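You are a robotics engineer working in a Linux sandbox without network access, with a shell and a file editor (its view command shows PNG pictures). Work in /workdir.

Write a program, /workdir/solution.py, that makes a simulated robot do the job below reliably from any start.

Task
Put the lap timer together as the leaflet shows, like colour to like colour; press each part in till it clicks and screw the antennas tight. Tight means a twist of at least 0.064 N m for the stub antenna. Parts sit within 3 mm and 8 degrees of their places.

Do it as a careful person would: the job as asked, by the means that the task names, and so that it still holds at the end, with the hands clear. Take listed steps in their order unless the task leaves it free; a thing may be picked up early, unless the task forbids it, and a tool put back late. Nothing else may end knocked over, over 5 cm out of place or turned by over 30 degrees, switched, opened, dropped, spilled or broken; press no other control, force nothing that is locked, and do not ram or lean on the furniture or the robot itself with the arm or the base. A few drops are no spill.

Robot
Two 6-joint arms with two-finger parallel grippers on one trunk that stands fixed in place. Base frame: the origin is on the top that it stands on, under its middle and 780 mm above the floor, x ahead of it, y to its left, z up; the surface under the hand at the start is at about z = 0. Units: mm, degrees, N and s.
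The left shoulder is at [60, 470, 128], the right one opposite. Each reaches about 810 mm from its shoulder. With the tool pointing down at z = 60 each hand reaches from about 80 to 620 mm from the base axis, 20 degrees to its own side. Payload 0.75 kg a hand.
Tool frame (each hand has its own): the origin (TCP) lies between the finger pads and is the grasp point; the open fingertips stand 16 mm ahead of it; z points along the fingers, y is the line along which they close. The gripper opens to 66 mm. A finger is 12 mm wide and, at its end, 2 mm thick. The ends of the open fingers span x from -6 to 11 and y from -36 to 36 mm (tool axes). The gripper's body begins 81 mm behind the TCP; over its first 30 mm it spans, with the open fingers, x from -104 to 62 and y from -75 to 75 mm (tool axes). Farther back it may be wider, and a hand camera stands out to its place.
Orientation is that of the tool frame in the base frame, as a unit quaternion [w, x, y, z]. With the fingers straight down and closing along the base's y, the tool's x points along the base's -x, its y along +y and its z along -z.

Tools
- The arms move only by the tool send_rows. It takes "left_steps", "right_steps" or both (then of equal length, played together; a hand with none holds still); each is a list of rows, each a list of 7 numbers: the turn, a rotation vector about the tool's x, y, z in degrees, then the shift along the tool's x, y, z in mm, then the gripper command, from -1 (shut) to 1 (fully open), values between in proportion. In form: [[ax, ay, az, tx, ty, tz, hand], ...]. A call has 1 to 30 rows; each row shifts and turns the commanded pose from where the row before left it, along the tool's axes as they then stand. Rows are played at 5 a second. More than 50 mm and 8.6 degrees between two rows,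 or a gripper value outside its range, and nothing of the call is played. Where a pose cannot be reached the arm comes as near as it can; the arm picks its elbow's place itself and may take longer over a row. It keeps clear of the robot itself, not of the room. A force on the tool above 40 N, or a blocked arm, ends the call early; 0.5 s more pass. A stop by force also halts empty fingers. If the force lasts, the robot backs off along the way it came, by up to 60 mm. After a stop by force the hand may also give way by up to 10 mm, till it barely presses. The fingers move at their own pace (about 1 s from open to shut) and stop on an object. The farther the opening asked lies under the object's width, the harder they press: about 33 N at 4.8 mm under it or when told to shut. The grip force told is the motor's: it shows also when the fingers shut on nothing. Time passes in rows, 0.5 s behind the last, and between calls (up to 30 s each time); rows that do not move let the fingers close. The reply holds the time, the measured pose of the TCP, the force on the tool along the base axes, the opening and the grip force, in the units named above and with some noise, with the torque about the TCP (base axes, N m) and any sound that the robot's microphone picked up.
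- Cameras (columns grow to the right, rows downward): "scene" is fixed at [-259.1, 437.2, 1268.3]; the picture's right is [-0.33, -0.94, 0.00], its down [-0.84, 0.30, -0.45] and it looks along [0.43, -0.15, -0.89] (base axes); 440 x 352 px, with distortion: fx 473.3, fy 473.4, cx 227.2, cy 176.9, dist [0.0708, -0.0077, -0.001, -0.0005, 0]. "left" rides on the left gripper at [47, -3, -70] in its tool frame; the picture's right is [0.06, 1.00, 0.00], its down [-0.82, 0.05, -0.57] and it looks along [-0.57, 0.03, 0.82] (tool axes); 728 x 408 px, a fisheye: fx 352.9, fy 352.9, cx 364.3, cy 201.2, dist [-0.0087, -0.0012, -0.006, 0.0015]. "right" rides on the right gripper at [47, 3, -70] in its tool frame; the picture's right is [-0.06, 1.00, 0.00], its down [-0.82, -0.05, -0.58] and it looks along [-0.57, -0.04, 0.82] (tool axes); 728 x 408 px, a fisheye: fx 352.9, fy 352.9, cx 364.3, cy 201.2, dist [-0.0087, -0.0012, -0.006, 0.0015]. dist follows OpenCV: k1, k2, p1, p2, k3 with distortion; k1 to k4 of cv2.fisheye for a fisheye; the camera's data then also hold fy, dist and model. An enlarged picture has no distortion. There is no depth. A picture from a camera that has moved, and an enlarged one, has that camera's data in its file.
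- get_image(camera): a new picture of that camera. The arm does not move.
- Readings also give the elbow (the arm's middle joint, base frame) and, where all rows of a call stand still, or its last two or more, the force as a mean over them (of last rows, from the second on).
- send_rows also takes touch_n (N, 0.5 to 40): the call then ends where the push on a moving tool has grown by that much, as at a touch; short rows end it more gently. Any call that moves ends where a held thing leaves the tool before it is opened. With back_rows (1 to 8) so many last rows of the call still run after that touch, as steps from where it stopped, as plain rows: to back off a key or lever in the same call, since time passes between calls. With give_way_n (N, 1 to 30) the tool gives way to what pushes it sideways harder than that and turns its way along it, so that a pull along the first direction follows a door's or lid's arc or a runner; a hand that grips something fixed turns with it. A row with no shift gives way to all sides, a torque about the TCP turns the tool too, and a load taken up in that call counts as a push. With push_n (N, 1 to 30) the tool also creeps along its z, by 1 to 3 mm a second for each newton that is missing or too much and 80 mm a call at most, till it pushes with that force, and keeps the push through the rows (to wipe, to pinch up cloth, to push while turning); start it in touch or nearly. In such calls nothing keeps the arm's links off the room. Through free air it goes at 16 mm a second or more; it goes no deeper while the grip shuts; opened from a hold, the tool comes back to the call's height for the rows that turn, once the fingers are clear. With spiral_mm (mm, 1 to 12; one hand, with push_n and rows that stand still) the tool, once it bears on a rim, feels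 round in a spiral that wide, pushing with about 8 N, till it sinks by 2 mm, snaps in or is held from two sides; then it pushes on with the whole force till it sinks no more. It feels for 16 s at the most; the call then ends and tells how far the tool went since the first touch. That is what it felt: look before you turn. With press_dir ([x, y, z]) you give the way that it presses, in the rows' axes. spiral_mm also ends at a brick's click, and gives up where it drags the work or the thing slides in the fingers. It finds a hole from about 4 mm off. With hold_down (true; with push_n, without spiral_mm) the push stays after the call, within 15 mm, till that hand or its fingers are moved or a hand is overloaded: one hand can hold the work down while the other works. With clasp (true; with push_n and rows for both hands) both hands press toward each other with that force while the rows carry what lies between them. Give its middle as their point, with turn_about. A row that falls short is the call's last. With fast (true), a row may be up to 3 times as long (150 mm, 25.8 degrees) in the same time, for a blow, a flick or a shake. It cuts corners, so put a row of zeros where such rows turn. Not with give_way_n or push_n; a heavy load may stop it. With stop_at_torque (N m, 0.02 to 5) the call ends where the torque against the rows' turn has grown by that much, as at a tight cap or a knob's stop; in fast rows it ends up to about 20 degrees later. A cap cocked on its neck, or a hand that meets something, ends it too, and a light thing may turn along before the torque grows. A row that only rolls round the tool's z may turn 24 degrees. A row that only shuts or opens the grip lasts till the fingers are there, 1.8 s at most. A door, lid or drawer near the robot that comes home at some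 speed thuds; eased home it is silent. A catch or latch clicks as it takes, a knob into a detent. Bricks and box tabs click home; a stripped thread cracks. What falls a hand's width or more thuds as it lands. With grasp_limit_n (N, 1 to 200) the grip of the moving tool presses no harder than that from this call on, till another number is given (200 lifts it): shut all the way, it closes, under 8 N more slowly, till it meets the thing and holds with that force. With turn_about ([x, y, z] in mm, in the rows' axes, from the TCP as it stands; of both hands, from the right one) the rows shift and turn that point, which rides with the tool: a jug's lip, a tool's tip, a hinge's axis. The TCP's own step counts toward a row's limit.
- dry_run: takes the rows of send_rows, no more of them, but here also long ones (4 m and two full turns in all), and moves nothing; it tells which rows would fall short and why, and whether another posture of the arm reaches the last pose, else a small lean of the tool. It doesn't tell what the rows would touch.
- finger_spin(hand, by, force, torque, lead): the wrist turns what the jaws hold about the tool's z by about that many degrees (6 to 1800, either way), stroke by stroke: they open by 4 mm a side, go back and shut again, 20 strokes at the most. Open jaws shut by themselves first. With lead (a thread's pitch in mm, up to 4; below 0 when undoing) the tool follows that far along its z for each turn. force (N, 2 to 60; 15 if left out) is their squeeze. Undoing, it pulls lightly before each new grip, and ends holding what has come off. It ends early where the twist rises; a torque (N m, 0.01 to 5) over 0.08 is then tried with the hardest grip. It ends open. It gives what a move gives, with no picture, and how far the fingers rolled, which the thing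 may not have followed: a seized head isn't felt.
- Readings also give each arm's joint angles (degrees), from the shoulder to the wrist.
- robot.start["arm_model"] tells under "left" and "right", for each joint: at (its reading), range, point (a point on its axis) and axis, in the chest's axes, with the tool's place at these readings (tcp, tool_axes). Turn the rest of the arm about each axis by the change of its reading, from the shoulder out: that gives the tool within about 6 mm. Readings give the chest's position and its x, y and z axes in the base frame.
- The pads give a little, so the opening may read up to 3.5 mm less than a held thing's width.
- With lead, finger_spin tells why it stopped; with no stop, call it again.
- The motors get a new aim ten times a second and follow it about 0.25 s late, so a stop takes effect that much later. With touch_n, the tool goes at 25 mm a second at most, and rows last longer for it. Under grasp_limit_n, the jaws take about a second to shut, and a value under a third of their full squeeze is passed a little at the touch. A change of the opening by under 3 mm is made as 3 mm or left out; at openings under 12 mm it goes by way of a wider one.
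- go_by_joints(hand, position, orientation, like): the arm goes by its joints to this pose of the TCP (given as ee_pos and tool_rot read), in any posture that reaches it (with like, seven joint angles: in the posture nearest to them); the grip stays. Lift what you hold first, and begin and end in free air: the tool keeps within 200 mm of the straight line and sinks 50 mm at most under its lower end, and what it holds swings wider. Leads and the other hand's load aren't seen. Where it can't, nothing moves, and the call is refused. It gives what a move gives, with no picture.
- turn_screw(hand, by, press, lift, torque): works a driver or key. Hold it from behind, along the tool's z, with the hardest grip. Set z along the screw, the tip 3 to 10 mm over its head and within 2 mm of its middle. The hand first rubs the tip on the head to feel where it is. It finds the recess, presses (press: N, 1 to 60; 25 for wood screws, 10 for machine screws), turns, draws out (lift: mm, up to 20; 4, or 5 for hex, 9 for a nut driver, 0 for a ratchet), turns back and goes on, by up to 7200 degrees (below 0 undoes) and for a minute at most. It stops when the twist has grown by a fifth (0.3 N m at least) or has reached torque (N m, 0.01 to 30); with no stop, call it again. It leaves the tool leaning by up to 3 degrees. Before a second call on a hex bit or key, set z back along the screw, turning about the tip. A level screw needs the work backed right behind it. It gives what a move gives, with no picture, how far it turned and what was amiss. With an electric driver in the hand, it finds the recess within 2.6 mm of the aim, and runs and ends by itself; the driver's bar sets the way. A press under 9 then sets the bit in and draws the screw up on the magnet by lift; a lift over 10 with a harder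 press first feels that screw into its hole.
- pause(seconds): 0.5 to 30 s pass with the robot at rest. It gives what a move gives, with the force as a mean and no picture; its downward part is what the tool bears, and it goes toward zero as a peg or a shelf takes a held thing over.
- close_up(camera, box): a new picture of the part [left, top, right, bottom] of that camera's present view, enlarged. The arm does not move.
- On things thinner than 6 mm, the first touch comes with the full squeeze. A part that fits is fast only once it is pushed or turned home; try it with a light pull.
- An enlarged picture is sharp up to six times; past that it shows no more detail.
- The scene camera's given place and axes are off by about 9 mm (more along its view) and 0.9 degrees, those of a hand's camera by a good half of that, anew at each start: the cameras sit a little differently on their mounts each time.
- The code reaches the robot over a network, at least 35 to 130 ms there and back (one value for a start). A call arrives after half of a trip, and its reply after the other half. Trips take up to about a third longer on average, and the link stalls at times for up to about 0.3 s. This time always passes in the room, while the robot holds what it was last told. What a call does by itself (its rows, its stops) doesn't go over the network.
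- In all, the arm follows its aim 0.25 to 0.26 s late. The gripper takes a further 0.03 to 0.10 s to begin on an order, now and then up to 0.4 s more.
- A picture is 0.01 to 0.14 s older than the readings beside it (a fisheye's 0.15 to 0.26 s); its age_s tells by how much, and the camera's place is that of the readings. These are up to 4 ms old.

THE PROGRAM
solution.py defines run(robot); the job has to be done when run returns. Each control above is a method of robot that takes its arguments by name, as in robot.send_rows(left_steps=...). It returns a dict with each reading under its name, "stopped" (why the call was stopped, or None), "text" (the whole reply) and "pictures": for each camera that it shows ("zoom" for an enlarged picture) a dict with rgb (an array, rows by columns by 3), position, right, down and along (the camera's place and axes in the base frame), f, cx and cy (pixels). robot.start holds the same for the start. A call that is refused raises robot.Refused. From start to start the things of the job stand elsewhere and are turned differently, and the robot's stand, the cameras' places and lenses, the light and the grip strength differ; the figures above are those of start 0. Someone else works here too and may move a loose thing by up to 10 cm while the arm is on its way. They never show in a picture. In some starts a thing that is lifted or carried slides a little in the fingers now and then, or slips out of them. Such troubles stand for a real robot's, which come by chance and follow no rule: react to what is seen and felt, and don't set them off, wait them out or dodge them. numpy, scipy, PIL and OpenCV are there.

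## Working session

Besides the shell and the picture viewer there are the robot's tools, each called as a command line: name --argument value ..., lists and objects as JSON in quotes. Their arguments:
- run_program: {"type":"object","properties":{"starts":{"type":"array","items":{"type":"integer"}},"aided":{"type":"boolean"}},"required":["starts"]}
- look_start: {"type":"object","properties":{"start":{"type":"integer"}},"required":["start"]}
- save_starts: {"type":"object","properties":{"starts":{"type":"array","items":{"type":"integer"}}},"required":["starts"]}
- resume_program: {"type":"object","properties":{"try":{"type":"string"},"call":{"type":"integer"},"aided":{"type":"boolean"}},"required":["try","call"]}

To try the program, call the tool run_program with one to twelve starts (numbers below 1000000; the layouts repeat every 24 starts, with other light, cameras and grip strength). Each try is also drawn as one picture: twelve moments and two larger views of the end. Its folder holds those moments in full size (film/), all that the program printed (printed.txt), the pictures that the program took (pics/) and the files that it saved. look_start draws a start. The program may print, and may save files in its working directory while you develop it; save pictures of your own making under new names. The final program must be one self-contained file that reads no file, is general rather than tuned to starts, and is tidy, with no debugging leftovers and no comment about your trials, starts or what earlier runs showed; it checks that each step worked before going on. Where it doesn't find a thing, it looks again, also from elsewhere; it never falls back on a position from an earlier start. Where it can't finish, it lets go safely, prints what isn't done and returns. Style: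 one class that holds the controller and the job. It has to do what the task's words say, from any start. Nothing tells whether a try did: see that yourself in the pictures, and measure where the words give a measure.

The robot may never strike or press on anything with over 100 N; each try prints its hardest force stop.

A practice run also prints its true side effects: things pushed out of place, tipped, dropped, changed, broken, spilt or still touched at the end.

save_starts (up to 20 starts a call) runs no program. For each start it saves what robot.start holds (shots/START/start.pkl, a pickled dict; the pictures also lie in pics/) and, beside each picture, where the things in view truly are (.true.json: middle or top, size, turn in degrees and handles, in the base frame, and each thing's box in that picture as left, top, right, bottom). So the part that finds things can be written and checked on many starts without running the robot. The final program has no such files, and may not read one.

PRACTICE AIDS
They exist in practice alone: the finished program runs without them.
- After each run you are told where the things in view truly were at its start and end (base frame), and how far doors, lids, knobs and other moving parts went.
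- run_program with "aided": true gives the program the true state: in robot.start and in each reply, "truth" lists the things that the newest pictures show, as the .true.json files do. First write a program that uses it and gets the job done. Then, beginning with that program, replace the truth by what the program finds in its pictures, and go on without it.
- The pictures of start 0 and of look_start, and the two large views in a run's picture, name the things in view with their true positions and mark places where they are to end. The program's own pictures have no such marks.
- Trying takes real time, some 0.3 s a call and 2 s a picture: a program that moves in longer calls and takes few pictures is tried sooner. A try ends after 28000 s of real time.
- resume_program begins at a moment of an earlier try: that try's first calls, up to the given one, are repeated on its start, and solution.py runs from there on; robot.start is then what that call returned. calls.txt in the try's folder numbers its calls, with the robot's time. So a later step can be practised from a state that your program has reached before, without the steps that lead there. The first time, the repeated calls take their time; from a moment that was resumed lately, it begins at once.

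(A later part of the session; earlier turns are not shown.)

```bash
cd /workdir/dev && cat p2_models.py
```

```text
# The hand and the things of the job

SLOTS = dict(red=57, yellow=19, green=-19, blue=-57)
RACK_SLOTS = dict(yellow=69, blue=23, red=-23, green=-69)
POSTS = ((66, 69), (22, 23), (-22, -23), (-66, -69))
HOLDERS = (39, -39)
AIMS = ((0, 0), (0, 0), (0.7, 0), (-0.7, 0), (0, 0.7), (0, -0.7), (1, 1), (-1, -1), (1, -1), (-1, 1))
PITCHES = (0, 12, -12, 24, -24, 35, -35, 45, -45)


def finger_solids(width):
    """The two fingers, in the tool's frame; only their ends count in a fit."""
    tip = [(x, y, 16) for x in (8.9, -1.1) for y in (-0.1, 1.6)]
    middle = [(x, y, -20) for x in (16, -14.1) for y in (3.5, 17.8)]
    root = [(x, y, z) for x in (24, -26) for y in (7, 29) for z in (-52, -73)]
    return [(np.array([(x, side * (width / 2 + y), z) for x, y, z in points]), "black", weight)
            for side in (-1, 1) for points, weight in ((tip + middle, 1), (middle + root, 0))]


@lru_cache
def hand_points(width):
    """Points on the whole hand, in the tool's frame."""
    body = (block(-2, 0, 66, 152, -110, -73), block(51, 0, 22, 44, -92, -70), block(-75, 0, 80, 44, -143, -97))
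    return skin(shape(finger_solids(width) + [(points, "black", 0) for points in body]))


def thing(name, solids, keys=(), rests=(((0, 0, 0), 360),), **details):
    """A thing with its pose on what carries it (on; None is the desk).

    keys are the colour, middle and area of patches to spot it by; rests are the turns in which it can lie,
    each with the span of headings that look different; a round thing has an axis. A part is looked at from its
    stations and then goes in along its path, shifted by one of its aims; these count from the mouth of its seat,
    which lies by entry above the seat.
    """
    model = shape(solids)
    rests = [(lifted(frame(turn=turn), -apply(frame(turn=turn), model.points)[:, 2].min()), span) for turn, span in rests]
    usual = dict(name=name, model=model, keys=list(keys), rests=rests, pose=None, on=None, missing=True, last_seen=None,
                 seen_close=None, cradle=None, tried=[], axis=None, box=NEAR, stations=((0, 0, 30), (0, 0, 14), (0, 0, 7)),
                 path=(frame((0, 0, 1.5)), frame((0, 0, -3.5))), aims=AIMS, slop=2.5, feet=[(0, 0, 0)], rock=4,
                 threaded=False, done=False)
    return SimpleNamespace(**{**usual, **details})


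def grips(pinch, depth, opening, yaw=0, pitches=PITCHES, shifts=(0,), rolls=(0,), along=1.0, cost=0.0):
    """Ways to pinch a part at a point: the tool's pose in the part's frame before and after the fingers shut."""
    def tool(flip, pitch, shift, roll):
        return frame(pinch, (0, 0, yaw + flip)) @ DOWN @ frame(turn=(roll, pitch, 0)) @ frame((-along, shift, -depth))
    return [SimpleNamespace(open=tool(flip, pitch, shift, roll), shut=tool(flip, pitch, 0, 0),
                            opening=min(66, opening + 2 * abs(shift)),
                            cost=cost + 0.05 * pitch ** 2 + 0.05 * shift ** 2 + 0.3 * roll ** 2)
            for flip, pitch, shift, roll in product((0, 180), pitches, shifts, rolls)]


def timer_base():
    """The base has its origin on the desk under its middle, and x towards the antenna posts."""
    solids = [(block(0.5, 0, 148.6, 172, 3, 10, 5, 0.85), "grey", 0.3),
              (block(59.4, 0, 30.8, 172, 10, 26.8, 5, 0.85), "grey", 0.5),
              (block(-17.3, 0, 104, 163, 10, 12.9), "board", 0),
              (block(-14.6, 27, 10.1, 58.6, 12.9, 20.35, 0.4, 0.4), "white", 1),
              (block(-14.6, 19, 3.45, 36.5, 20.33, 20.37), "hole", 1),
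              (block(-14.6, 47, 3.45, 12.5, 20.33, 20.37), "hole", 1),
              (lathe(-13.6, -51, [(10, 12.9), (10, 19.25)]), "white", 1),
              (lathe(-13.6, -51, [(4.35, 19.23), (4.35, 19.27)]), "hole", 1)]
    solids += [(block(x, 0, 3, 166, 10, 16.5), "grey", 0) for x in (-69.8, 35.2)]
    solids += [(block(-17.3, y, 108, 3, 10, 16.5), "grey", 0) for y in (-81.5, 81.5)]
    for colour, y in SLOTS.items():
        solids += [(block(18.4, y, 10.1, 24.5, 12.9, 20.35, 0.4, 0.4), colour, 1),
                   (block(18.4, y, 3.48, 18.5, 20.33, 20.37), "hole", 1)]
    for y, _ in POSTS:
        solids += [(lathe(62.45, y, [(4.7, 26.8), (4.7, 28.45)], 12), "gold", 0.5),
                   (lathe(62.45, y, [(3, 28.45), (3, 35), (2, 36)], 12), "gold", 1)]
    for y in HOLDERS:
        solids += [(block(-51.5, y, 24.8, 71.8, 12.9, 14.55), "black", 0),
                   (block(-51.5, y - 34.5, 24.8, 2.8, 14.55, 28.65, 0.4, 0.4), "red", 1),
                   (block(-51.5, y + 34.5, 24.8, 2.8, 14.55, 28.65), "black", 0)]
        solids += [(block(-51.5, y + at, a, b, 14.55, 14.6), "white", 1)
                   for at, a, b in ((-13.85, 1.8, 8.5), (-13.85, 8.5, 1.8), (14.05, 1.8, 10))]
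    base = thing("base", solids, [("blue", (18.4, SLOTS["blue"], 19), 300)])
    base.rests = [(frame(), 360)]
    return base


def parts_rack():
    holes = [lathe(79.5, y, [(6.9, 13.98), (6.9, 14.02)]) for _, y in POSTS] + [block(-32, 42, 4, 54, 13.98, 14.02)]
    holes += [block(-79, y, 4, 19.3, 13.98, 14.02) for y in RACK_SLOTS.values()]
    return thing("rack", [(block(0, 0, 199.7, 189.8, 0, 14, 6, 0.8), "rack", 0.2)] + [(hole, "hole", 0.6) for hole in holes])


def leaflet():
    """The standing leaflet has its origin under the middle of its front foot."""
    wedge = np.array([(x, y, z) for x, z in ((0, 0), (134, 265), (193, 0)) for y in (-210, 210)])
    return thing("leaflet", [(wedge, "white", 0)])


def wall():
    return thing("wall", [(block(100, 0, 200, 2400, 0, 900), "white", 0)])


def card(colour):
    """A receiver card; like the other upright parts, it has its origin at the end that goes in."""
    solids = [(np.vstack([block(0, 0, 8.7, 25.8, 31, 39, 1, 1), block(0, 0, 6.7, 23.8, 30, 31)]), colour, 0.35),
              (block(0, 0, 2.8, 25.7, 9, 30), colour, 1), (block(0, 0, 9, 19.6, 12.2, 29.4, 0.3, 0.3), "silver", 1),
              (block(0, 0, 2.8, 18, 0, 9), colour, 0.5)]
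    return thing(f"{colour} card", solids, [(colour, (0, 0, 35), 300)], [((0, 90, 0), 360), ((90, 0, 0), 360)],
                 turns=[spin(0), spin(180)], grips=grips((0, 0, 35), 8, 42), size=26,
                 seat=frame((18.4, SLOTS[colour], 11.35)), entry=9, push=18, cradle=frame((-79, RACK_SLOTS[colour], 5)))


def processor():
    solids = [(block(0, 0, 2.8, 57.7, 9, 37.7), "pcb", 1), (block(-2.9, 11, 5.75, 25.9, 12, 34.5), "black", 0.25),
              (block(-2, -16.1, 4, 15.5, 22, 34), "silver", 0.5),
              (block(0, -8, 2.8, 36, 0, 9), "gold", 0), (block(0, 20, 2.8, 12, 0, 9), "gold", 0)]
    return thing("processor", solids, [("pcb", (0, 0, 24), 1000)], [((0, 90, 0), 360), ((0, -90, 0), 360)],
                 turns=[spin(0)], grips=grips((0, 0, 32), 9, 66), size=58,
                 seat=frame((-14.6, 27, 11.35)), entry=9, push=20, cradle=frame((-32, 42, 5)))


def beeper():
    """The beeper stands on its pin, leans or lies. It hardly shows against the board, so it is first held over the desk."""
    solids = [(lathe(0, 0, [(11, 9), (11, 21), (10.2, 22)]), "black", 1),
              (lathe(0, 0, [(3.2, 0), (4, 1), (4, 9)]), "black", 0.6), (lathe(0, 0, [(1.4, 21.98), (1.4, 22.02)], 12), "vent", 2.5)]
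    ways = grips((0, 0, 16), 10, 42, pitches=range(-108, 109, 12))
    ways += grips((0, 0, 16), 12, 31, pitches=range(-108, 109, 12), cost=25)
    return thing("beeper", solids, [("black", (0, 0, 15), 520)], [((0, 0, 0), 1), ((0, 51, 0), 360), ((0, 90, 0), 360)],
                 axis=2, rock=1, stations=((0, -80, 40), (0, 0, 30), (0, 0, 14), (0, 0, 7)),
                 turns=[spin(a) for a in range(0, 360, 15)], grips=ways, size=22,
                 seat=frame((-13.6, -51, 10.25)), entry=9, push=20)


def cell(y):
    """A cell has its origin in its middle, and its red end towards -y. It is slid in aslant, against the black plate."""
    solids = moved([(lathe(0, 0, [(9, -22.3), (9, 31.8), (8.3, 32.5)]), "purple", 1),
                    (lathe(0, 0, [(8.2, -32.5), (9.1, -31.6), (9.1, -22.3)]), "red", 1)], frame(turn=(-90, 0, 0)))
    path = [frame((0, along, height), (tilt, 0, 0)) for along, height, tilt in ((-2, 5, -8), (-2, -0.5, -8), (4, -0.5, -8), (4, -6, 0))]
    ways = [way for at in (0, 13, -13, 25, -25) for depth, opening, cost in ((11, 40, 0), (13, 27, 25))
            for way in grips((0, at, 0), depth, opening, 90, cost=cost + 100 * abs(at))]
    return thing("cell", solids, [("purple", (0, 4.5, 0), 1000)], axis=1, path=path, feet=[(0, -32, 0), (0, 32, 0)],
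                 turns=[frame(turn=(0, a, 0)) for a in range(-40, 41, 8)], grips=ways, size=18,
                 seat=frame((-51.5, y, 23.55)), entry=14, push=26)


def hood():
    """The hood hides the base from the camera, so it is first held to one side. It goes on corner first."""
    solids = [(block(0, 0, 114, 172, 0, 46.5, 4.2, 1.8), "cream", 1), (block(0, 0, 15, 63.4, 46.5, 64, 2.8, 1.8), "orange", 1)]
    solids += [(block(0, side * y, 58.5, 1.9, 46.48, 46.52), "hole", 1) for side in (-1, 1) for y in range(48, 73, 6)]
    ways = grips((0, 0, 57), 9, 40, 90, (0, 10, -10), (0, 10, -10, 19, -19), (0, 7, -7))
    path = [frame(spot, (2, -3, 0)) for spot in ((-6, -4.5, 8), (-6, -4.5, 0.7), (3.5, 3.5, 0.7))] + [frame((2.5, 2.5, -4.5))]
    return thing("hood", solids, [("orange", (0, 0, 60), 1300)], [((0, 0, 0), 180)], box=WIDE,
                 stations=((-85, -30, 56), (-5, 0, 52), (-5, 0, 8), (-8, 0, 8)), path=path, aims=((0, 0), (0, 2.5), (0, -2.5)), slop=7,
                 turns=[spin(0), spin(180)], grips=ways, size=16, seat=frame((-17.3, 0, 10.5)), entry=6, push=28)


def antenna(y, rack_y):
    solids = [(lathe(0, 0, [(4.95, 34), (8.05, 38.5), (8.05, 65.8), (6.07, 70)]), "black", 1),
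              (lathe(0, 0, [(5.25, 11.3), (4.95, 34)]), "black", 1), (lathe(0, 0, [(6.4, 0), (6.4, 10.8)]), "brass", 1),
              (lathe(0, 0, [(6.4, 10.8), (6.1, 11.3)]), "gold", 0.5)]
    keys = [("black", (0, 0, 46), 700), ("gold", (0, 0, 5.5), 110)]
    ways = grips((0, 0, 60), 8, 34, along=0) + grips((0, 0, 52), 11, 28, pitches=(60, -60, 75, -75, 90, -90), along=0)
    return thing("antenna", solids, keys, [((0, 88, 0), 360), ((0, 0, 0), 1)], axis=2,
                 turns=[spin(a) for a in range(0, 360, 15)], grips=ways, size=16,
                 seat=frame((62.45, y, 28.2)), entry=7.8, push=4, threaded=True, cradle=frame((79.5, rack_y, 4.5)))
```

```bash
cd /workdir/dev && sed -n 1,450p p3_job.py
```

```text
# The job

JOINTS = [0, 1, 3, 4, 5, 6]
FRICTION = np.array([0.13, 0.55, 0.29, 0.09, 0.12, 0.07])
PINCH, TIPS = frame((0, 0, 9)), frame((-4, 0, -16))
DETOUR, CRAMPED = 90, 400
SNUG = (0.4, 0.6, 0.4, 0.6, 0.7, 0.6)
SLIDES = ((0.93, 1.1, SNUG, (3, 5, 7, 9)), (0.75, 1.25, (0.6, 0.7, 1, 1.5, 5, 2), (-4, 0, 4, 8), (-4, 4)),
          (0.55, 1.25, (2, 0.7, 2, 1.5, 5, 2), (-6, 0, 7), range(-96, 97, 12), (25,)))
PARKED = frame((300, -420, 260)) @ DOWN
SURVEY = [frame(spot, (0, tilt, 0)) @ DOWN for spot, tilt in (((370, 400, 260), 10), ((220, 170, 250), 15),
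                                                              ((350, 90, 260), 10), ((410, 130, 260), -15))]


class LapTimerJob:
    """Controls the left arm and does the job. A step that goes wrong raises RuntimeError and is tried again."""

    def __init__(self, robot):
        self.robot, start = robot, robot.start
        self.arm = start["arm_model"]["left"]
        joints = np.array(self.arm["point"] + [self.arm["tcp"]])
        self.shoulder = joints[1] + start["chest position"]
        self.links = norm(np.diff(joints[[1, 3, 5, 7]], axis=0), axis=1)
        self.held, self.hold, self.grip, self.slack, self.clicked = None, None, 1.0, np.zeros(6), False
        self.take_readings(start)
        self.mount = inv(self.read) @ camera_pose(start["pictures"]["left"])
        self.lean, self.rise, self.levels, self.gain = np.zeros(3), 0.0, [], None

        self.base, self.rack, self.hood = timer_base(), parts_rack(), hood()
        self.antennas = [antenna(*post) for post in POSTS]
        self.parts = [*map(card, SLOTS), processor(), beeper(), *map(cell, HOLDERS), self.hood, *self.antennas]
        for part in self.parts:
            if part.cradle is not None:
                part.on, part.pose, part.missing = self.rack, part.cradle, False
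        self.hand = SimpleNamespace()
        trunk = [block(*self.shoulder[:2], 220, 220, 0, 85, 40), lathe(*self.shoulder[:2], [(70, 0), (70, 160)], 8),
                 lathe(0, 0, [(70, 0), (70, 600)], 8)]
        self.room = [thing("robot", [(points, "black", 0) for points in trunk], pose=frame())]

    # The arm

    def take_readings(self, reply):
        self.reply, self.width = reply, reply["left_width"]
        self.read = self.reading("left")

    def reading(self, side):
        turn = Rotation.from_quat(np.roll(self.reply[side + "_tool_rot"], -1))
        return frame(self.reply[side + "_ee_pos"], turn.as_matrix())

    def bearing(self, pose):
        return np.degrees(np.arctan2(pose[1, 3] - self.shoulder[1], pose[0, 3] - self.shoulder[0]))

    def levelled(self, pose, sign=1):
        """A pose as read, corrected for the lean and height that the pictures showed; sign -1 is the way back."""
        lean = frame(turn=sign * apply(spin(self.bearing(pose)), self.lean))
        return frame(pose[:3, 3] + sign * self.rise * UP, (lean @ pose)[:3, :3])

    @property
    def tool(self):
        return self.levelled(self.read)

    def jacobian(self):
        chain, columns = frame(self.reply["chest position"]), []
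        for j in JOINTS:
            axis, point = np.array(self.arm["axis"][j]), np.array(self.arm["point"][j])
            now = chain[:3, :3] @ axis
            columns.append(np.r_[np.radians(np.cross(now, self.read[:3, 3] - apply(chain, point))), now])
            turn = self.reply["left_joint angles"][j] - self.arm["at"][j]
            chain = chain @ frame(point) @ frame(turn=axis * turn) @ frame(-point)
        return np.array(columns).T

    def line(self, start, goal, step):
        """Poses along a straight line, with the wrist turned the way that stays inside its range."""
        ends = [np.r_[p[:3, 3], plumb(-p[:3, 2]), wrap(heading(p @ DOWN) - self.bearing(p))] for p in (start, goal)]
        count = max(1, int(np.ceil(norm(ends[1][:3] - ends[0][:3]) / step)))
        while True:
            poses = np.array([frame(v[:3], v[3:6]) @ spin(v[6] + self.bearing(frame(v[:3]))) @ DOWN
                              for v in np.linspace(*ends, count + 1)])
            turn = np.degrees(Rotation.from_matrix((inv(poses[:-1]) @ poses[1:])[:, :3, :3]).magnitude()).max()
            if turn < 8.5:
                return poses
            count = int(count * turn / 8.5) + 1

    def rows(self, poses):
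        steps = [twist(inv(a) @ b).tolist() for a, b in zip(poses, poses[1:])]
        return [step[3:] + step[:3] + [self.grip] for step in steps]

    def still(self, count):
        return [[0.0] * 6 + [self.grip]] * count

    def send(self, rows, **options):
        """Play rows; tells whether they all ran."""
        for first in range(0, len(rows), 30):
            self.take_readings(self.robot.send_rows(left_steps=rows[first:first + 30], **options))
            self.clicked = self.clicked or "snap" in self.reply["text"]
            if self.reply["stopped"]:
                self.slack[:] = 0
                return False
        return True

    def within_reach(self, pose):
        """A pose or, where the arm is too short for it, the same place with the hand leant towards the shoulder."""
        upper, fore, hand = self.links
        for _ in range(40):
            reach = pose[:3, 3] - hand * pose[:3, 2] - self.shoulder
            if norm(reach) > upper + fore - 6:
                pose = shifted(pose, np.r_[0, 0, 0, 0.5 * unit(np.cross(pose[:3, 2], reach))])
        return pose

    def move(self, goal, step=40, hold=1, touching=False):
        """Go straight to a pose. On short ways each joint is first sent on by as much as friction holds it back."""
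        start, goal, jacobian = self.read, self.within_reach(self.levelled(goal, -1)), self.jacobian()
        turns = np.linalg.solve(jacobian, gap(goal, start))
        way = np.clip(turns * np.maximum(norm(jacobian[:3], axis=0), 0.6) / 0.8, -1, 1) * (np.abs(turns).max() < 15)
        lead = np.abs(way) * (np.sign(way) * FRICTION - self.slack)
        begin, end = (shifted(pose, jacobian @ lead) for pose in (start, goal))
        ran = self.send(self.rows([start, *self.line(begin, end, step)]) + self.still(hold))
        self.check_grip()
        if not ran:
            raise RuntimeError("the arm met something on its way")
        turns, left = (np.linalg.solve(self.jacobian(), gap(goal, pose)) for pose in (start, self.read))
        self.slack = self.slack + lead + left
        if not touching:
            followed = np.sign(turns) * (turns - left) > 0.08
            self.slack = np.where(followed, np.sign(turns) * FRICTION, np.clip(self.slack, -FRICTION, FRICTION))

    def bears(self):
        return self.reply["left_force"][2] > 13

    def settle(self, goal, within):
        """Creep up to a pose till the readings agree with it, or till the hand bears on something."""
        for _ in range(6):
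            self.move(goal, 8)
            if norm(gap(goal, self.tool)[:3] * (1, 1, 0.5)) < within or self.bears():
                break

    def set_grip(self, width, force=200):
        self.grip = float(np.clip(width / 33 - 1, -1, 1))
        self.send(self.still(3), grasp_limit_n=force)

    def check_grip(self):
        part = self.held
        if part and self.reply["stopped"]:
            self.send(self.still(4))
        if part and self.width < part.size - 6:
            self.lose(part)
            raise RuntimeError(f"the {part.name} slipped out of the fingers")

    def park_right_arm(self):
        start = self.reading("right")
        way = gap(PARKED, start)
        count = 1 + int(max(norm(way[:3]) / 45, norm(way[3:]) / 8))
        poses = [shifted(start, change) for change in np.linspace(0, way, count + 1)]
        self.take_readings(self.robot.send_rows(right_steps=self.rows(poses)[:30]))

    # What is where

    def pose_of(self, item):
        if item.on is None:
            return item.pose
        carrier = self.tool if item.on is self.hand else item.on.pose
        return None if carrier is None else carrier @ item.pose

    def put(self, item, pose, on=None):
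        item.on, item.missing = on, pose is None
        item.pose = pose if on is None else inv(self.tool if on is self.hand else on.pose) @ pose
        self.held = next((part for part in self.parts if part.on is self.hand), None)

    def lose(self, item):
        """Mark a thing as missing. The base and the rack keep their poses, so that the hand still keeps clear of them."""
        item.last_seen, item.missing = self.pose_of(item), True
        if item is not self.base and item is not self.rack:
            self.put(item, None)

    def load(self, holder):
        return [part for part in self.parts if part.on is holder]

    def whole(self, item):
        """The model of a thing together with the parts that it holds."""
        load = [solid for part in self.load(item) for solid in moved(part.model.solids, part.pose)]
        return shape(item.model.solids + load) if load else item.model

    def known(self, *but):
        items = [self.base, self.rack, *self.parts, *self.room]
        return [item for item in items if not any(item is other for other in but) and self.pose_of(item) is not None]

    # Keeping clear

    def posture(self, poses):
        """The elbow's and the wrist's place for tool poses, and a cost for nearing the ends of the joints' ranges."""
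        upper, fore, hand = self.links
        axes = (self.levelled(poses[-1], -1) @ inv(poses[-1]))[:3, :3] @ poses[:, :3, :3]
        wrist = poses[:, :3, 3] - hand * axes[..., 2]
        reach = wrist - self.shoulder
        span = norm(reach, axis=1)
        sink = angle(reach, UP) - np.degrees(np.arccos(np.clip((upper ** 2 + span ** 2 - fore ** 2) / (2 * upper * span), -1, 1)))
        radians = np.radians(sink)[:, None]
        elbow = self.shoulder + upper * (unit(reach * (1, 1, 0)) * np.sin(radians) + UP * np.cos(radians))
        bend = angle(wrist - elbow, axes[..., 2])
        roll = angle(np.cross(wrist - elbow, axes[..., 2]), axes[..., 1])
        beyond = [span - upper - fore + 12, 3 * (sink - 75), 25 - bend, 3 * (bend - 118), 0.4 * (roll - 145),
                  0.8 * (30 - reach @ (0.974, 0.225, 0))]
        return elbow, wrist, (np.maximum(beyond, 0) ** 2).sum(0) + 2e-4 * roll ** 2

    def crowding(self, poses, width, room, load=(), but=(), sag=0.0):
        """A cost for each tool pose: the arm, the hand or its load comes closer to something than room, or strains."""
        def penalty(intrusion):
            return np.maximum(intrusion, 0) ** 2 + 12 * np.maximum(intrusion - room + 1.5, 0) ** 2

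        poses = np.array(poses)
        hand = hand_points(round(width))
        points = np.vstack([hand, np.reshape(load, (-1, 3))])
        elbow, wrist, cost = self.posture(poses)
        points = points @ poses[:, :3, :3].transpose(0, 2, 1) + poses[:, None, :3, 3]
        cost += np.maximum(55 - 0.5 * norm(points[:, :len(hand), :2] - self.shoulder[:2], axis=2).min(1), 0) ** 2
        points = np.concatenate([np.linspace(elbow, wrist, 6, axis=1), points], 1) - sag * UP
        margins = np.r_[90, [45] * 5, np.clip(-0.08 * hand[:, 2], 0, 8), np.zeros(len(load))] + room
        cost += penalty((margins - 2 - points[..., 2]).max(1))
        for item in self.known(self.held, *but):
            own = apply(inv(self.pose_of(item)), points)
            doubt = 12 if item.name in ("leaflet", "wall") else 0
            low, high = item.model.points.min(0), item.model.points.max(0)
            pose_index, point_index = np.nonzero(np.maximum(low - own, own - high).max(2) < margins + doubt)
            sides = own[pose_index, point_index] @ item.model.planes[:, :3].T + item.model.planes[:, 3]
            distance = np.maximum.reduceat(sides, item.model.first, axis=1).min(1)
            intrusion = np.zeros(len(poses))
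            np.maximum.at(intrusion, pose_index, margins[point_index] + doubt - distance)
            cost += penalty(intrusion)
        return cost

    def burden(self):
        return apply(self.held.pose, skin(self.held.model)) if self.held else ()

    def travel(self, goal):
        """Go up, across and down to a pose, by the lowest way that keeps clear of everything known if the arm sags."""
        def raised(pose, height):
            return lifted(pose, max(0.0, height - pose[2, 3]))

        start, width, load = self.tool, max(self.width, 33 * (self.grip + 1)), self.burden()
        middle = frame((270, 250, 0), (0, 0, heading(goal @ DOWN))) @ DOWN
        sag, best = min(18, 0.2 * norm(gap(goal, start))), None
        for detour, height in product(([], [middle]), range(60, 261, 20)):
            stops = [raised(pose, height) for pose in (start, *detour, goal)]
            poses = np.vstack([self.line(a, b, 20) for a, b in zip(stops, stops[1:])])
            cost = norm(self.crowding(poses, width, 22, load, sag=sag)) + 0.1 * height + 30 * len(detour)
            if best is None or cost < best[0]:
                best = cost, stops
            if best[0] < 0.1 * height + 10:
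                break
        for stop in best[1]:
            if min(norm(gap(stop, self.tool)), norm(gap(stop, goal))) > 4:
                self.move(stop, hold=0)
        self.move(goal, hold=2)
        self.recall_level()

    # Seeing

    def look(self, box=NEAR):
        picture = self.robot.close_up(camera="left", box=box)["pictures"]["zoom"]
        if self.gain is None:
            self.gain = white_balance(picture["rgb"])
        view = make_view(picture, self.gain)
        view.camera, view.fingers = self.tool @ self.mount, shape(finger_solids(self.width))
        return view

    def calibrate_mount(self):
        """Find out how the camera sits on the hand, from the fingers in its picture."""
        view, spread = self.look(), np.diag(np.square([5, 5, 5, 0.3, 0.3, 0.3]))
        tries = [fit(view, view.fingers, inv(self.mount @ frame((0, 0, depth))), spread, search=70) for depth in range(-12, 13, 4)]
        found = fit(view, view.fingers, max(tries, key=lambda t: t.score).pose, spread)
        if found.score > 0.5:
            self.mount = inv(found.pose)
        return found.score > 0.75

    def backdrop(self, view, item):
        others = self.known(item, *self.load(item))
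        return [(view.fingers, inv(self.mount))] + [(o.model, inv(view.camera) @ self.pose_of(o)) for o in others]

    def refit(self, view, part, pose, spread, search):
        """Fit a part near a pose in the base frame; a round part keeps its turn about its axis."""
        free = np.where(np.arange(-3, 3) == part.axis, 0.01, 1)
        found = fit(view, part.model, inv(view.camera) @ pose, spread * np.outer(free, free), self.backdrop(view, part), search)
        found.pose = view.camera @ found.pose
        return found

    def recall_level(self):
        """Take the lean and height last seen from about this pose; gives how many degrees that may be off."""
        def distance(level):
            return norm(level[0][:3, 3] - self.read[:3, 3]) + 0.6 * angle(level[0][:3, 0], self.read[:3, 0])

        if not self.levels:
            return 4.0
        level = min(reversed(self.levels), key=lambda level: distance(level) // 60)
        self.lean, self.rise = level[1:]
        return 0.4 + 0.008 * distance(level)

    def level_on(self, view, holder, seen):
        """Take the pose in which the camera sees the base or the rack. They stand level, which levels the readings."""
        self.lean = self.lean - apply(spin(-self.bearing(self.read)), plumb((self.tool @ self.mount @ seen)[:3, 2]))
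        self.rise -= (self.tool @ self.mount @ seen)[2, 3]
        self.levels.append((self.read, self.lean, self.rise))
        view.camera = self.tool @ self.mount
        pose = view.camera @ seen
        self.put(holder, frame((*pose[:2, 3], 0), (0, 0, heading(pose))))
        if holder.seen_close is None or norm(pose[:2, 3] - self.tool[:2, 3]) < 130:
            holder.seen_close = holder.pose

    def locate(self, view, holder, search):
        """Refresh the pose of the base or the rack; gives how well the picture agrees, 1 where it hardly shows them."""
        def refit(doubt, shift, search, height=0):
            spread = leeway(holder.pose, frame(self.tool[:3, 3]), doubt * np.array([0, 0, 2, 1, 1, 0]))
            spread += leeway(holder.pose, holder.pose, (shift, shift, 0.1, 0.05, 0.05, shift / 3))
            return fit(view, model, inv(view.camera) @ lifted(holder.pose, height), spread, backdrop, search)

        doubt = self.recall_level()
        view.camera = self.tool @ self.mount
        model, backdrop = self.whole(holder), self.backdrop(view, holder)
        found = refit(doubt, 15 if search else 2, search)
        if found.count < 30:
            return 1.0
        if found.score < 0.6:
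            others = [refit(doubt + 1.5, 15, search, height) for height in (-7, 0, 7)] if search else [refit(doubt, 5, 30)]
            found = max([found, *others], key=lambda f: (f.score - 0.08 * (f is not found)) * (f.count >= 30))
        if found.count < 90 and found.score < 0.55:
            return 1.0
        if found.score > 0.4:
            self.level_on(view, holder, found.pose)
        return found.score

    def confirm(self, view, holder, search):
        """Refresh the pose of the base or the rack; tells whether it still stands about where it stood."""
        score = self.locate(view, holder, search)
        if score < (0.55 if search else 0.4):
            better, pose = self.seek(view, holder)
            if better > max(0.55, score + 0.1):
                if norm(gap(pose, holder.pose)) > 35:
                    return False
                self.level_on(view, holder, inv(view.camera) @ pose)
                return True
        return score > (0.4 if search else 0.25)

    def guesses(self, view, item):
        """Lists of poses to try for a thing.

        They lie around its known pose, stand in the rack's free cradles or in its seat, or put its key patch on a
        patch of that colour that nothing known accounts for.
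        """
        if item.pose is not None:
            for steps, yaws in ((range(-24, 25, 6), (0,)), (range(-60, 61, 20), range(-12, 13, 6))):
                yield [item.pose @ frame((x, y, 0), (0, 0, yaw)) for x, y, yaw in product(steps, steps, yaws)]
        elif item.cradle is not None and item.last_seen is not None:
            free = [part.cradle for part in self.parts if part.name == item.name and part.on is not self.rack]
            yield from (leaning(self.rack.pose @ cradle) for cradle in free)
            yield leaning(self.base.pose @ lifted(item.seat, 4))
        loaded = [(colour, apply(part.pose, point), area) for part in self.load(item) for colour, point, area in part.keys[:1]]
        eye, others = view.camera[:3, 3], self.known(item, *self.load(item))
        for colour, point, area in ([key for key in loaded if key[0] != "black"][:-5:-1] or loaded[-1:]) + item.keys:
            taken = [apply(self.pose_of(o), key[1]) - eye for o in others for key in o.keys if key[0] == colour]
            for middle, pixels in blobs(view, colour):
                ray = rays_of(view, middle)
                way = view.camera[:3, :3] @ ray
                far = way[2] > -0.3 or norm((eye - way * eye[2] / way[2] - self.shoulder)[:2]) > 700
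                if far or any(norm(np.cross(way, spot)) < 16 for spot in taken):
                    continue
                heights = {o.name: eye[2] + way[2] * cast(o.model, inv(view.camera) @ self.pose_of(o), ray[None])[0][0]
                           for o in others}
                floor = max(0.0, *(heights.pop(name, 0.0) for name in ("base", "rack", "hood")))
                size = pixels * ((floor - eye[2]) / way[2] / view.f) ** 2 * ray[2] ** 3 / area
                if max(heights.get(o.name, 0) for o in self.room) > 25 or not 0.2 < size < 3:
                    continue
                for rest, span in item.rests:
                    poses = [lifted(spin(yaw) @ rest, floor) for yaw in range(0, span, 12)]
                    spots = [apply(pose, point) for pose in poses]
                    yield [frame(eye + way * (spot[2] - eye[2]) / way[2] - spot) @ pose for pose, spot in zip(poses, spots)]

    def seek(self, view, item):
        """Search a whole picture for a thing; gives the best score and pose."""
        def refine(pose, others, spans):
            spread = leeway(pose, frame(pose[:3, 3]), (8, 8, 4, 3, 3, 6))
            return fit(view, model, inv(view.camera) @ pose, spread, others, spans=spans)

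        model, backdrop, best = self.whole(item), self.backdrop(view, item), (0.0, None)
        for poses in self.guesses(view, item):
            rough = [refine(pose, backdrop[:1], (int(view.f / 25), 4)) for pose in poses]
            for found in sorted(rough, key=merit)[-2:]:
                found = refine(view.camera @ found.pose, backdrop, (12, 8, 5, 3, 3, 3))
                pose = view.camera @ found.pose
                score = found.score * min(1.0, found.count / (0.6 * len(outline(view, model, found.pose, ()).points) + 10))
                if item.pose is not None:
                    score -= min(0.15, 0.004 * max(0.0, norm(gap(pose, item.pose)[:3]) - 18))
                elif item.last_seen is not None:
                    score -= min(0.1, 0.001 * norm(gap(pose, item.last_seen)[:3]))
                if score > best[0] and (item.pose is None or abs(heading(pose @ inv(item.pose))) < 30):
                    best = score, pose
            if best[0] > 0.7 and self.load(item):
                break
        return best

    def spot(self, view, item):
        score, pose = self.seek(view, item)
        if score < (0.55 if item.pose is None else 0.47):
            return False
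        if item is self.base or item is self.rack:
            self.level_on(view, item, inv(view.camera) @ pose)
            self.locate(view, item, 0)
        else:
            seated = norm(gap(pose, self.base.pose @ item.seat)[:3]) < 10
            self.put(item, pose, self.base if seated else None)
        return True

    def add_pale_face(self, views, item, pale, wood, xs, ys, yaws):
        """Place a wall or the leaflet where its probe points best fall on pale and on wooden parts of the pictures."""
        probes, signs = np.array(pale + wood, float), np.r_[np.ones(len(pale)), -np.ones(len(wood))]
        spots, maps, scores = np.array(list(product(xs, ys, [0]))), [paleness(view) for view in views], []
        for yaw in yaws:
            points = spots[:, None] + apply(spin(yaw), probes)
            scores.append(sum(sample(image, project(view, apply(inv(view.camera), points)), cv2.BORDER_CONSTANT) @ signs
                              for view, image in zip(views, maps)))
        turn, spot = np.unravel_index(np.argmax(scores), np.shape(scores))
        item.pose = frame(spots[spot], (0, 0, yaws[turn]))
        self.room.append(item)

    def map_room(self, views):
        offsets, along = (5, 12, 25), range(-300, 301, 30)
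        face, desk = [(0, y, z) for y in along for z in offsets], [(-x, y, 0) for y in along for x in offsets]
        self.add_pale_face(views, wall(), face, desk, [350], range(580, 900, 3), range(86, 95))
        face = [(0.506 * z, y, z) for y in np.linspace(-205, 205, 11) for z in (3, 9, 30)]
        desk = [(-x, y, 0) for y in np.linspace(-205, 205, 11) for x in (4, 10, 18)]
        for side, z, offset in product((-1, 1), (4, 25, 50), (5, 14)):
            face.append((0.506 * z, side * (210 - offset), z))
            desk.append((0.506 * z, side * (210 + offset), z))
        self.add_pale_face(views, leaflet(), face, desk, range(340, 600, 5), range(0, 480, 8), range(-24, 25, 2))

    def overview(self):
        """A wide picture, levelled on the base and the rack where it shows them."""
        view = self.look(WIDE)
        for holder in (self.base, self.rack):
            if holder.missing or self.locate(view, holder, 25) < 0.4:
                self.spot(view, holder)
        return view

    def survey(self):
        views, calibrated = [], False
        for pose in SURVEY:
            self.move(pose)
            calibrated = calibrated or self.calibrate_mount()
            views.append(self.overview())
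        self.map_room(views)
```

```bash
cd /workdir/dev && sed -n 451,900p p3_job.py
```

```text
        for part in self.parts:
            if part.missing:
                score, pose = max((self.seek(view, part) for view in views), key=lambda result: result[0])
                if score > 0.55:
                    self.put(part, pose)

    def find(self, item):
        """Look for a thing around the place where it was last seen, then all over the desk."""
        last = item.last_seen
        places = [] if last is None else [(*last[:2, 3], yaw) for yaw in (0, 70, -70)]
        places += [(x, y, 0) for x, y in ((300, 290), (200, 160), (300, 30), (450, 60), (400, 230), (300, 460), (190, 300))]
        if not self.held:
            self.grip = 1.0
        for x, y, yaw in places:
            poses = [backed(frame((x, y, 0), (a, b, 0)) @ spin(yaw + turn) @ DOWN, 200)
                     for a, b, turn in product((0, -15, 15, 30), (0, -15, 15, -30, 30), (0, -35))]
            slant = [0.01 * angle(pose[:3, 2], -UP) ** 2 for pose in poses]
            self.travel(poses[np.argmin(self.crowding(poses, 66, 18, self.burden()) + slant)])
            view = self.overview()
            if not item.missing or self.spot(view, item):
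                return
        raise RuntimeError(f"the {item.name} was not found")

    # Taking parts

    def easiest(self, part, tools, width, limit=np.inf):
        """Of tool poses at a part or its place, the one with most room there and on the way in: its cost and index."""
        tools = np.array(tools)
        slant = angle(tools[:, :3, 2], -UP)
        costs = 0.03 * slant ** 2 + np.where(slant > 56, np.inf, 0) + 0.02 * angle(tools[:, :3, 0], self.read[:3, 0])
        for old in part.tried:
            costs += 60 * ((norm(tools[:, :3, 3] - old[:3, 3], axis=1) < 10) & (np.abs(tools - old)[:, :3, :3].max((1, 2)) < 0.2))
        for back, room, share in ((0, 5, 1), (25, 7, 0.3), (55, 10, 0.2)):
            hopeful = costs < limit
            if hopeful.any():
                costs[hopeful] += share * self.crowding(backed(tools[hopeful], back), width, room, but=[part])
        return costs.min(), costs.argmin()

    def free_spot(self, part):
        """The place on the desk, in easy reach, that has most room for a part and the hand."""
        radius = norm(part.model.points[:, :2], axis=1).max()
        disc = skin(shape([(lathe(0, 0, [(radius, 20), (radius, 22)], 12), "black", 0)]))
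        tools = np.array([frame((x, y, 30)) @ DOWN for x, y in product(range(160, 471, 15), range(-20, 561, 15))])
        stretch = np.abs(norm(tools[:, :2, 3] - self.shoulder[:2], axis=1) - 300)
        cost = self.crowding(tools, 40, 25, disc, [part]) + self.crowding(tools @ spin(90), 40, 25, disc, [part])
        return frame(tools[np.argmin(cost + 0.005 * stretch ** 2)][:3, 3] * (1, 1, 0))

    def laying(self, part, grip, spot, limit=np.inf):
        """The best way to lay a part that is held so on a spot, as upright as can be: its cost and the tool's pose."""
        best = limit, None
        for rest, _ in part.rests:
            tools = [spot @ spin(yaw) @ rest @ turn @ grip for yaw in range(0, 360, 45) for turn in part.turns]
            tilt = 0.02 * angle(rest[:3, 2], UP) ** 2
            cost, index = self.easiest(part, tools, part.size + 6, best[0] - tilt)
            if cost + tilt < best[0]:
                best = cost + tilt, tools[index]
        return best

    def choose_shove(self, part, best):
        """A way to push a cell along its length into the open with the shut fingertips, if that beats the best grip."""
        pose = self.pose_of(part)
        pose = frame((*pose[:2, 3], 9), (0, 0, heading(pose)))
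        plain = [turn @ grip.open for grip in part.grips if grip.cost < 10 for turn in part.turns]
        for side in (-1, 1):
            ways = np.array([frame((0, -42 * side, -1), (a, b, 0)) @ spin(yaw) @ DOWN @ TIPS
                             for a, b, yaw in product((0, -15, 15), range(-24, 25, 6), range(0, 360, 90))])
            costs = self.crowding(backed(pose @ ways, 35), 0, 5, but=[part]) + 0.03 * angle(ways[:, :3, 2], -UP) ** 2
            for length in range(0, 141, 20):
                shove = frame(side * length * pose[:3, 1])
                costs = np.maximum(costs, self.crowding(shove @ pose @ ways, 0, 5, but=[part]))
                way, core = ways[costs.argmin()], np.linspace((0, -40, 0), (0, 40, 0), 9)
                end = shove @ pose @ way
                cost = max(costs.min(), self.crowding([end, backed(end, 40)], 0, 5, apply(inv(way), core), [part]).max())
                if cost > best.cost:
                    break
                cost += DETOUR + 0.3 * length + self.easiest(part, shove @ pose @ plain, 40, best.cost - cost)[0]
                if length and cost < best.cost:
                    best = SimpleNamespace(cost=cost, open=way, opening=0, shove=shove)
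        return best

    def choose_grip(self, part):
        """The grip that best suits both where a part lies and its seat; where that is poor, one to lay it elsewhere."""
        pose, best = self.pose_of(part), SimpleNamespace(cost=3000, open=None)
        pose = lifted(pose, max(0.0, -apply(pose, part.model.points)[:, 2].min()))
        for detour in (False, True):
            spot = self.free_spot(part) if detour and best.cost > DETOUR else None
            for grip in sorted(part.grips, key=lambda grip: grip.cost):
                cost = DETOUR if detour else grip.cost
                if cost >= best.cost:
                    break
                taking, index = self.easiest(part, [pose @ turn @ grip.open for turn in part.turns], grip.opening, best.cost - cost)
                cost, turn = cost + taking, part.turns[index]
                if cost >= best.cost:
                    continue
                if detour:
                    cost += self.laying(part, grip.shut, spot, best.cost - cost)[0]
                else:
                    seats = [self.base.pose @ part.seat @ turn @ grip.shut for turn in part.turns]
                    cost += self.easiest(part, seats, part.size + 5, best.cost - cost)[0]
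                if cost < best.cost - 1e-6:
                    best = SimpleNamespace(cost=cost, open=turn @ grip.open, shut=turn @ grip.shut, opening=grip.opening, detour=detour)
        if best.cost > CRAMPED and part.name == "cell":
            best = self.choose_shove(part, best)
        if best.open is None:
            self.lose(part)
            raise RuntimeError(f"the {part.name} lies so that it cannot be gripped")
        return best

    def sight(self, part, search):
        """Take a close look at a part that is about to be gripped.

        In a hole it may have come to lean, and a row of like edges, as the hood's vents, may lock a fit one edge off.
        """
        def refit(pose, deviations, search):
            return self.refit(view, part, pose, leeway(pose, frame(apply(pose, part.keys[0][1])), deviations), search)

        view, holder = self.look(), part.on
        steady = holder is not None and self.confirm(view, holder, search)
        pose, loose = self.pose_of(part), np.array([10, 10, 4, part.rock, part.rock, 8]) * (1 if search > 25 else 0.4)
        found = refit(pose, (1.5, 1.5, 1, 0.7, 0.7, 2), 0) if steady else refit(pose, loose, search)
        if found.score < 0.85 and holder is None:
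            found = max([found] + [refit(found.pose @ frame((0, y, 0)), loose, 0) for y in (-6, 6)], key=merit)
        elif found.score < 0.55:
            loose[3:5] = loose[2]
            other = max((refit(lean, loose, search) for lean in leaning(pose)), key=merit)
            if other.score > max(0.6, found.score + 0.15):
                found, steady = other, steady and holder is self.base
        if found.score < 0.45:
            self.lose(part)
            if holder is not None and not steady:
                self.lose(holder)
            raise RuntimeError(f"the {part.name} is not where it was")
        self.put(part, found.pose, holder if steady or holder is self.base else None)

    def reach_round(self, part, grip):
        """Bring the open fingers round a part, by sight."""
        part.tried.append(self.pose_of(part) @ grip)
        self.move(backed(self.pose_of(part) @ grip, 24), 12)
        self.sight(part, 20)
        if self.width < part.size + 12:
            self.settle(backed(self.pose_of(part) @ grip, 20), 1)
        self.move(backed(self.pose_of(part) @ grip, 5), 12)
        for _ in range(3):
            if not self.bears():
                self.settle(self.pose_of(part) @ grip, 0.8)
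            self.sight(part, 20)
            miss = norm(gap(self.pose_of(part) @ grip, self.tool)[:3])
            if miss < 1.5 or self.bears():
                break
        if miss > 3.5:
            raise RuntimeError(f"the hand did not get to the {part.name}")

    def approach(self, part):
        """Bring the open hand over a part and choose the grip; a loose part is looked for anew from there."""
        def hover():
            grip = self.choose_grip(part)
            self.grip = grip.opening / 33 - 1
            self.travel(backed(self.pose_of(part) @ grip.open, 55 if part.on else 85))
            return grip

        if part.on:
            part.on.pose = part.on.seen_close
        grip = hover()
        for _ in range(0 if part.on else 3):
            self.lose(part)
            views = self.overview(), self.look()
            if not any(self.spot(view, part) for view in views[::-1]):
                raise RuntimeError(f"the {part.name} is not where it was")
            grip = hover()
            if norm(gap(part.pose, part.last_seen)[:3]) < 30:
                break
        return grip

    def pick(self, part):
        grip = self.approach(part)
        if part.on is None:
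            self.move(backed(part.pose @ grip.open, 55), 12)
        self.sight(part, 70)
        self.reach_round(part, grip.open)
        if not grip.opening:
            for pose in self.line(self.pose_of(part) @ grip.open, grip.shove @ self.pose_of(part) @ grip.open, 5)[1:]:
                self.move(pose)
            self.put(part, grip.shove @ self.pose_of(part))
            self.move(backed(self.tool, 50))
            return
        self.set_grip(0)
        if abs(self.width + 1.3 - part.size) > 3:
            self.set_grip(grip.opening)
            raise RuntimeError(f"the fingers missed the {part.name}")
        miss = twist(inv(self.tool) @ self.pose_of(part) @ grip.open)
        self.hold = frame((miss[0], 0, miss[2]), (0, miss[4], 0)) @ inv(grip.shut)
        self.put(part, self.tool @ self.hold, self.hand)
        self.move(lifted(self.tool, 25), 8, 0)
        if grip.detour:
            self.set_down()

    def check_hold(self, view):
        """Measure how the part sits in the fingers. A slide is believed where it fits the picture clearly better."""
        def refit(deviations, drop=0, swing=0, search=0):
            hold = frame(drop * self.tool[2, :3] * (-1, 0, -1)) @ PINCH @ frame(turn=(0, swing, 0)) @ inv(PINCH) @ self.hold
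            return self.refit(view, part, self.tool @ hold, leeway(hold, PINCH, deviations), search)

        part = self.held
        found = refit(SNUG)
        if found.count < 40:
            part.pose = self.hold
            return True
        for enough, margin, deviations, *starts in SLIDES:
            if found.score < enough:
                best = max((refit(deviations, *start) for start in product(*starts)), key=merit)
                if best.score > 0.5 and merit(best) > margin * merit(found):
                    found, self.hold = best, inv(self.tool) @ best.pose
        if found.score > 0.35:
            self.put(part, found.pose, self.hand)
        return found.score > 0.35

    def let_go(self, part):
        self.set_grip(part.size + 6)
        self.move(backed(self.tool, 20), 8, 0)
        self.move(backed(self.tool, 30))

    def set_down(self):
        """Lay the held part on a free spot of the desk."""
        part = self.held
        spot = self.free_spot(part)
        tool = self.laying(part, inv(part.pose), spot)[1]
        if tool is None:
            tool = lifted(spot, self.burden()[:, 2].max()) @ DOWN
        self.travel(lifted(tool, 50))
        self.overview()
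        self.settle(lifted(tool, 15), 2)
        self.send(self.rows(self.line(self.read, lifted(self.read, -26), 2)), touch_n=5)
        self.put(part, self.pose_of(part))
        self.let_go(part)

    # Fitting parts

    def mouth(self):
        return self.base.pose @ lifted(self.held.seat, self.held.entry)

    def over(self, turn, step):
        """The tool's pose that holds the part, turned as it will sit, a step away from the mouth of its seat."""
        return self.mouth() @ step @ turn @ inv(self.held.pose)

    def gauge(self, search):
        """Look at the held part and the base together; gives how far the part is off the way into its seat, and its height."""
        part = self.held
        view = self.look(part.box)
        if not self.confirm(view, self.base, search):
            self.lose(self.base)
            raise RuntimeError("the base is not where it was")
        if not self.check_hold(view):
            self.set_down()
            raise RuntimeError(f"the {part.name} has shifted in the fingers")
        offset = inv(self.mouth()) @ self.pose_of(part)
        return norm(offset[:2, 3] - np.clip(offset[:2, 3], 0, part.path[-1][:2, 3])), apply(offset, part.feet)[:, 2].max()

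    def line_up(self, part):
        """Bring the held part close over its seat; gives the turn in which it will sit."""
        self.base.pose = self.base.seen_close
        cost, index = self.easiest(part, [self.over(turn, frame((0, 0, -part.entry))) for turn in part.turns], part.size + 5)
        if cost > CRAMPED:
            self.set_down()
            raise RuntimeError(f"the {part.name} cannot be fitted as it is held")
        turn = part.turns[index]
        self.travel(self.over(turn, frame(part.stations[0])))
        self.gauge(80)
        self.hold, self.clicked = part.pose, False
        for station in part.stations[1:]:
            self.settle(self.over(turn, frame(station)), 2)
            self.gauge(0)
        return turn

    def enter(self, part, turn):
        """Lower the held part lightly into the mouth of its seat; where it lands on the rim, lift it and aim anew."""
        for x, y in part.aims:
            first, *others = [self.over(turn, frame((x, y, 0)) @ step) for step in part.path]
            self.settle(first, 0.45)
            for pose in others:
                self.move(pose, 1.5, touching=True)
            miss, height = self.gauge(0)
            if -2 < height < -0.4 and miss < part.slop / 2:
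                self.move(lifted(self.tool, -3), 1.5, touching=True)
                miss, height = self.gauge(0)
            elif height < -2 and miss > 0.8 * part.slop:
                self.move(self.over(turn, part.path[-1]), 1.5, touching=True)
                miss, height = self.gauge(0)
            if self.clicked or height < -2 and miss < part.slop:
                return
        self.move(lifted(self.tool, 15), 5)
        raise RuntimeError(f"the {part.name} did not go into its place")

    def push(self, force):
        """Press downward with a force. The soft arm yields outward under load, so the press is aimed a little inward."""
        way = -UP - 0.3 * apply(spin(self.bearing(self.read)), (1, 0, 0))
        self.send([[0.0, 0.0, 0.0, *(1.2 * way @ self.tool[:3, :3]).tolist(), self.grip]] * 30, touch_n=force)
        self.check_grip()

    def check_seat(self, part):
        """Look at a part that the hand has left on the base; gives how far it is from its seat."""
        view = self.look(part.box)
        self.locate(view, self.base, 20)
        pose = self.pose_of(part)
        found = self.refit(view, part, pose, leeway(pose, pose, (0.4, 0.4, 1, 2, 2, 2)), 12)
        if found.score > 0.5:
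            self.put(part, found.pose, self.base)
        return norm(part.pose[:3, 3] - part.seat[:3, 3])

    def press_home(self, part):
        """Press with the shut fingertips on a part that stands in the mouth of its seat."""
        top = self.pose_of(part)[:3, 3] + part.model.points[:, 2].max() * UP
        tool = frame(top, (0, 0, heading(self.tool @ DOWN))) @ DOWN @ TIPS
        self.grip = -1.0
        self.settle(lifted(tool, 20), 2)
        self.check_seat(part)
        tool[:2, 3] += self.pose_of(part)[:2, 3] - top[:2]
        self.settle(lifted(tool, 3), 0.7)
        self.push(32)
        self.move(lifted(self.tool, 40), 12)

    def insert(self, part):
        """Put the held part into its seat, deep enough to let it go; gives the turn in which it sits."""
        turn = self.line_up(part)
        self.enter(part, turn)
        if not self.clicked:
            self.push(part.push)
        if not self.clicked and self.gauge(0)[1] > -3.3:
            self.move(lifted(self.tool, part.entry + 10), 5)
            raise RuntimeError(f"the {part.name} sticks in the mouth of its seat")
        return turn

    def press_in(self, part):
        turn = self.insert(part)
        self.put(part, self.base.pose @ part.seat @ turn if self.clicked else self.pose_of(part), self.base)
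        part.done = self.clicked
        self.let_go(part)
        if not self.clicked:
            self.press_home(part)
            if not self.clicked:
                raise RuntimeError(f"the {part.name} did not click")
            part.pose, part.done = part.seat @ turn, True
        self.check_seat(part)

    def set_on_post(self, part):
        """Set an antenna on its post and start it on the thread."""
        turn = self.insert(part)
        row = [*(-8 * part.pose[:3, 2]).tolist(), 0.0, 0.0, 0.0, self.grip]
        self.send([row] * 6, turn_about=part.pose[:3, 3].tolist(), stop_at_torque=0.06)
        self.put(part, lifted(self.base.pose @ part.seat @ turn, 2.5), self.base)
        self.let_go(part)

    def roll(self, degrees, step, **options):
        """Turn the hand about its own axis; gives how far it turned."""
        count, before = int(abs(degrees) / step) + 1, self.reply["left_joint angles"][6]
        self.send([[0.0, 0.0, degrees / count, 0.0, 0.0, 0.0, self.grip]] * count, **options)
        return before - self.reply["left_joint angles"][6]

    def stroke(self, part, span, step, force, torque):
        """Take a new grip on an antenna and turn it; gives how far, and whether the twist rose to the torque."""
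        self.roll(self.reply["left_joint angles"][6] - span / 2, 23)
        self.set_grip(0, force)
        if abs(self.width + 1 - part.size) > 4:
            self.set_grip(part.size + 18)
            self.lose(part)
            raise RuntimeError("the antenna left its post")
        turned = self.roll(span, step, stop_at_torque=torque)
        stiff = "torque" in (self.reply["stopped"] or "")
        self.set_grip(part.size + 9)
        return turned, stiff

    def screw_tight(self, part):
        grip = inv(part.pose) @ frame(part.pose[:3, 3], (0, 0, self.bearing(self.pose_of(part)))) @ part.grips[0].shut
        self.grip = (part.size + 9) / 33 - 1
        self.travel(backed(self.pose_of(part) @ grip, 40))
        self.sight(part, 30)
        self.reach_round(part, grip)
        total, tight = 0, False
        while not tight and total < 2000:
            turned, stiff = self.stroke(part, 220, 12, 18, 0.05)
            total += turned
            tight = stiff and self.stroke(part, 40, 2, 28, 0.09)[1]
        self.put(part, self.base.pose @ part.seat, self.base)
        self.let_go(part)
        if not tight or self.check_seat(part) > 2.5:
            raise RuntimeError("the antenna did not come tight")
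        part.done = True

    # The whole job

    def install(self, part):
        if self.base.missing:
            if self.held is self.hood:
                self.set_down()
            self.find(self.base)
        if self.pose_of(part) is None:
            self.find(self.rack if part.on is self.rack else part)
        if part is not self.held and not (part.threaded and part.on is self.base):
            self.pick(part)
        if part is self.held:
            self.set_on_post(part) if part.threaded else self.press_in(part)
        if part.threaded and part.on is self.base:
            self.screw_tight(part)

    def withdraw(self):
        if self.held:
            self.set_down()
        self.travel(SURVEY[0])

    def attempt(self, step, *arguments):
        """Try a step; where it goes wrong, say so and take the empty hand out of the way."""
        try:
            step(*arguments)
            return True
        except (RuntimeError, self.robot.Refused) as trouble:
            print(f"Trouble: {trouble}.")
            if not self.held and self.tool[2, 3] < 150:
                self.send(self.rows(self.line(self.read, backed(self.read, 45), 12)))
            return False

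    def run(self):
        self.park_right_arm()
        if any(self.attempt(self.survey) for _ in range(2)):
            for part in self.parts:
                for _ in range(8):
                    if not part.done:
                        self.attempt(self.install, part)
                if not part.done:
                    break
        any(self.attempt(self.withdraw) for _ in range(2))
        left = [part.name for part in self.parts if not part.done]
        print("Not fitted: " + ", ".join(left) + "." if left else "The lap timer is put together.")
```

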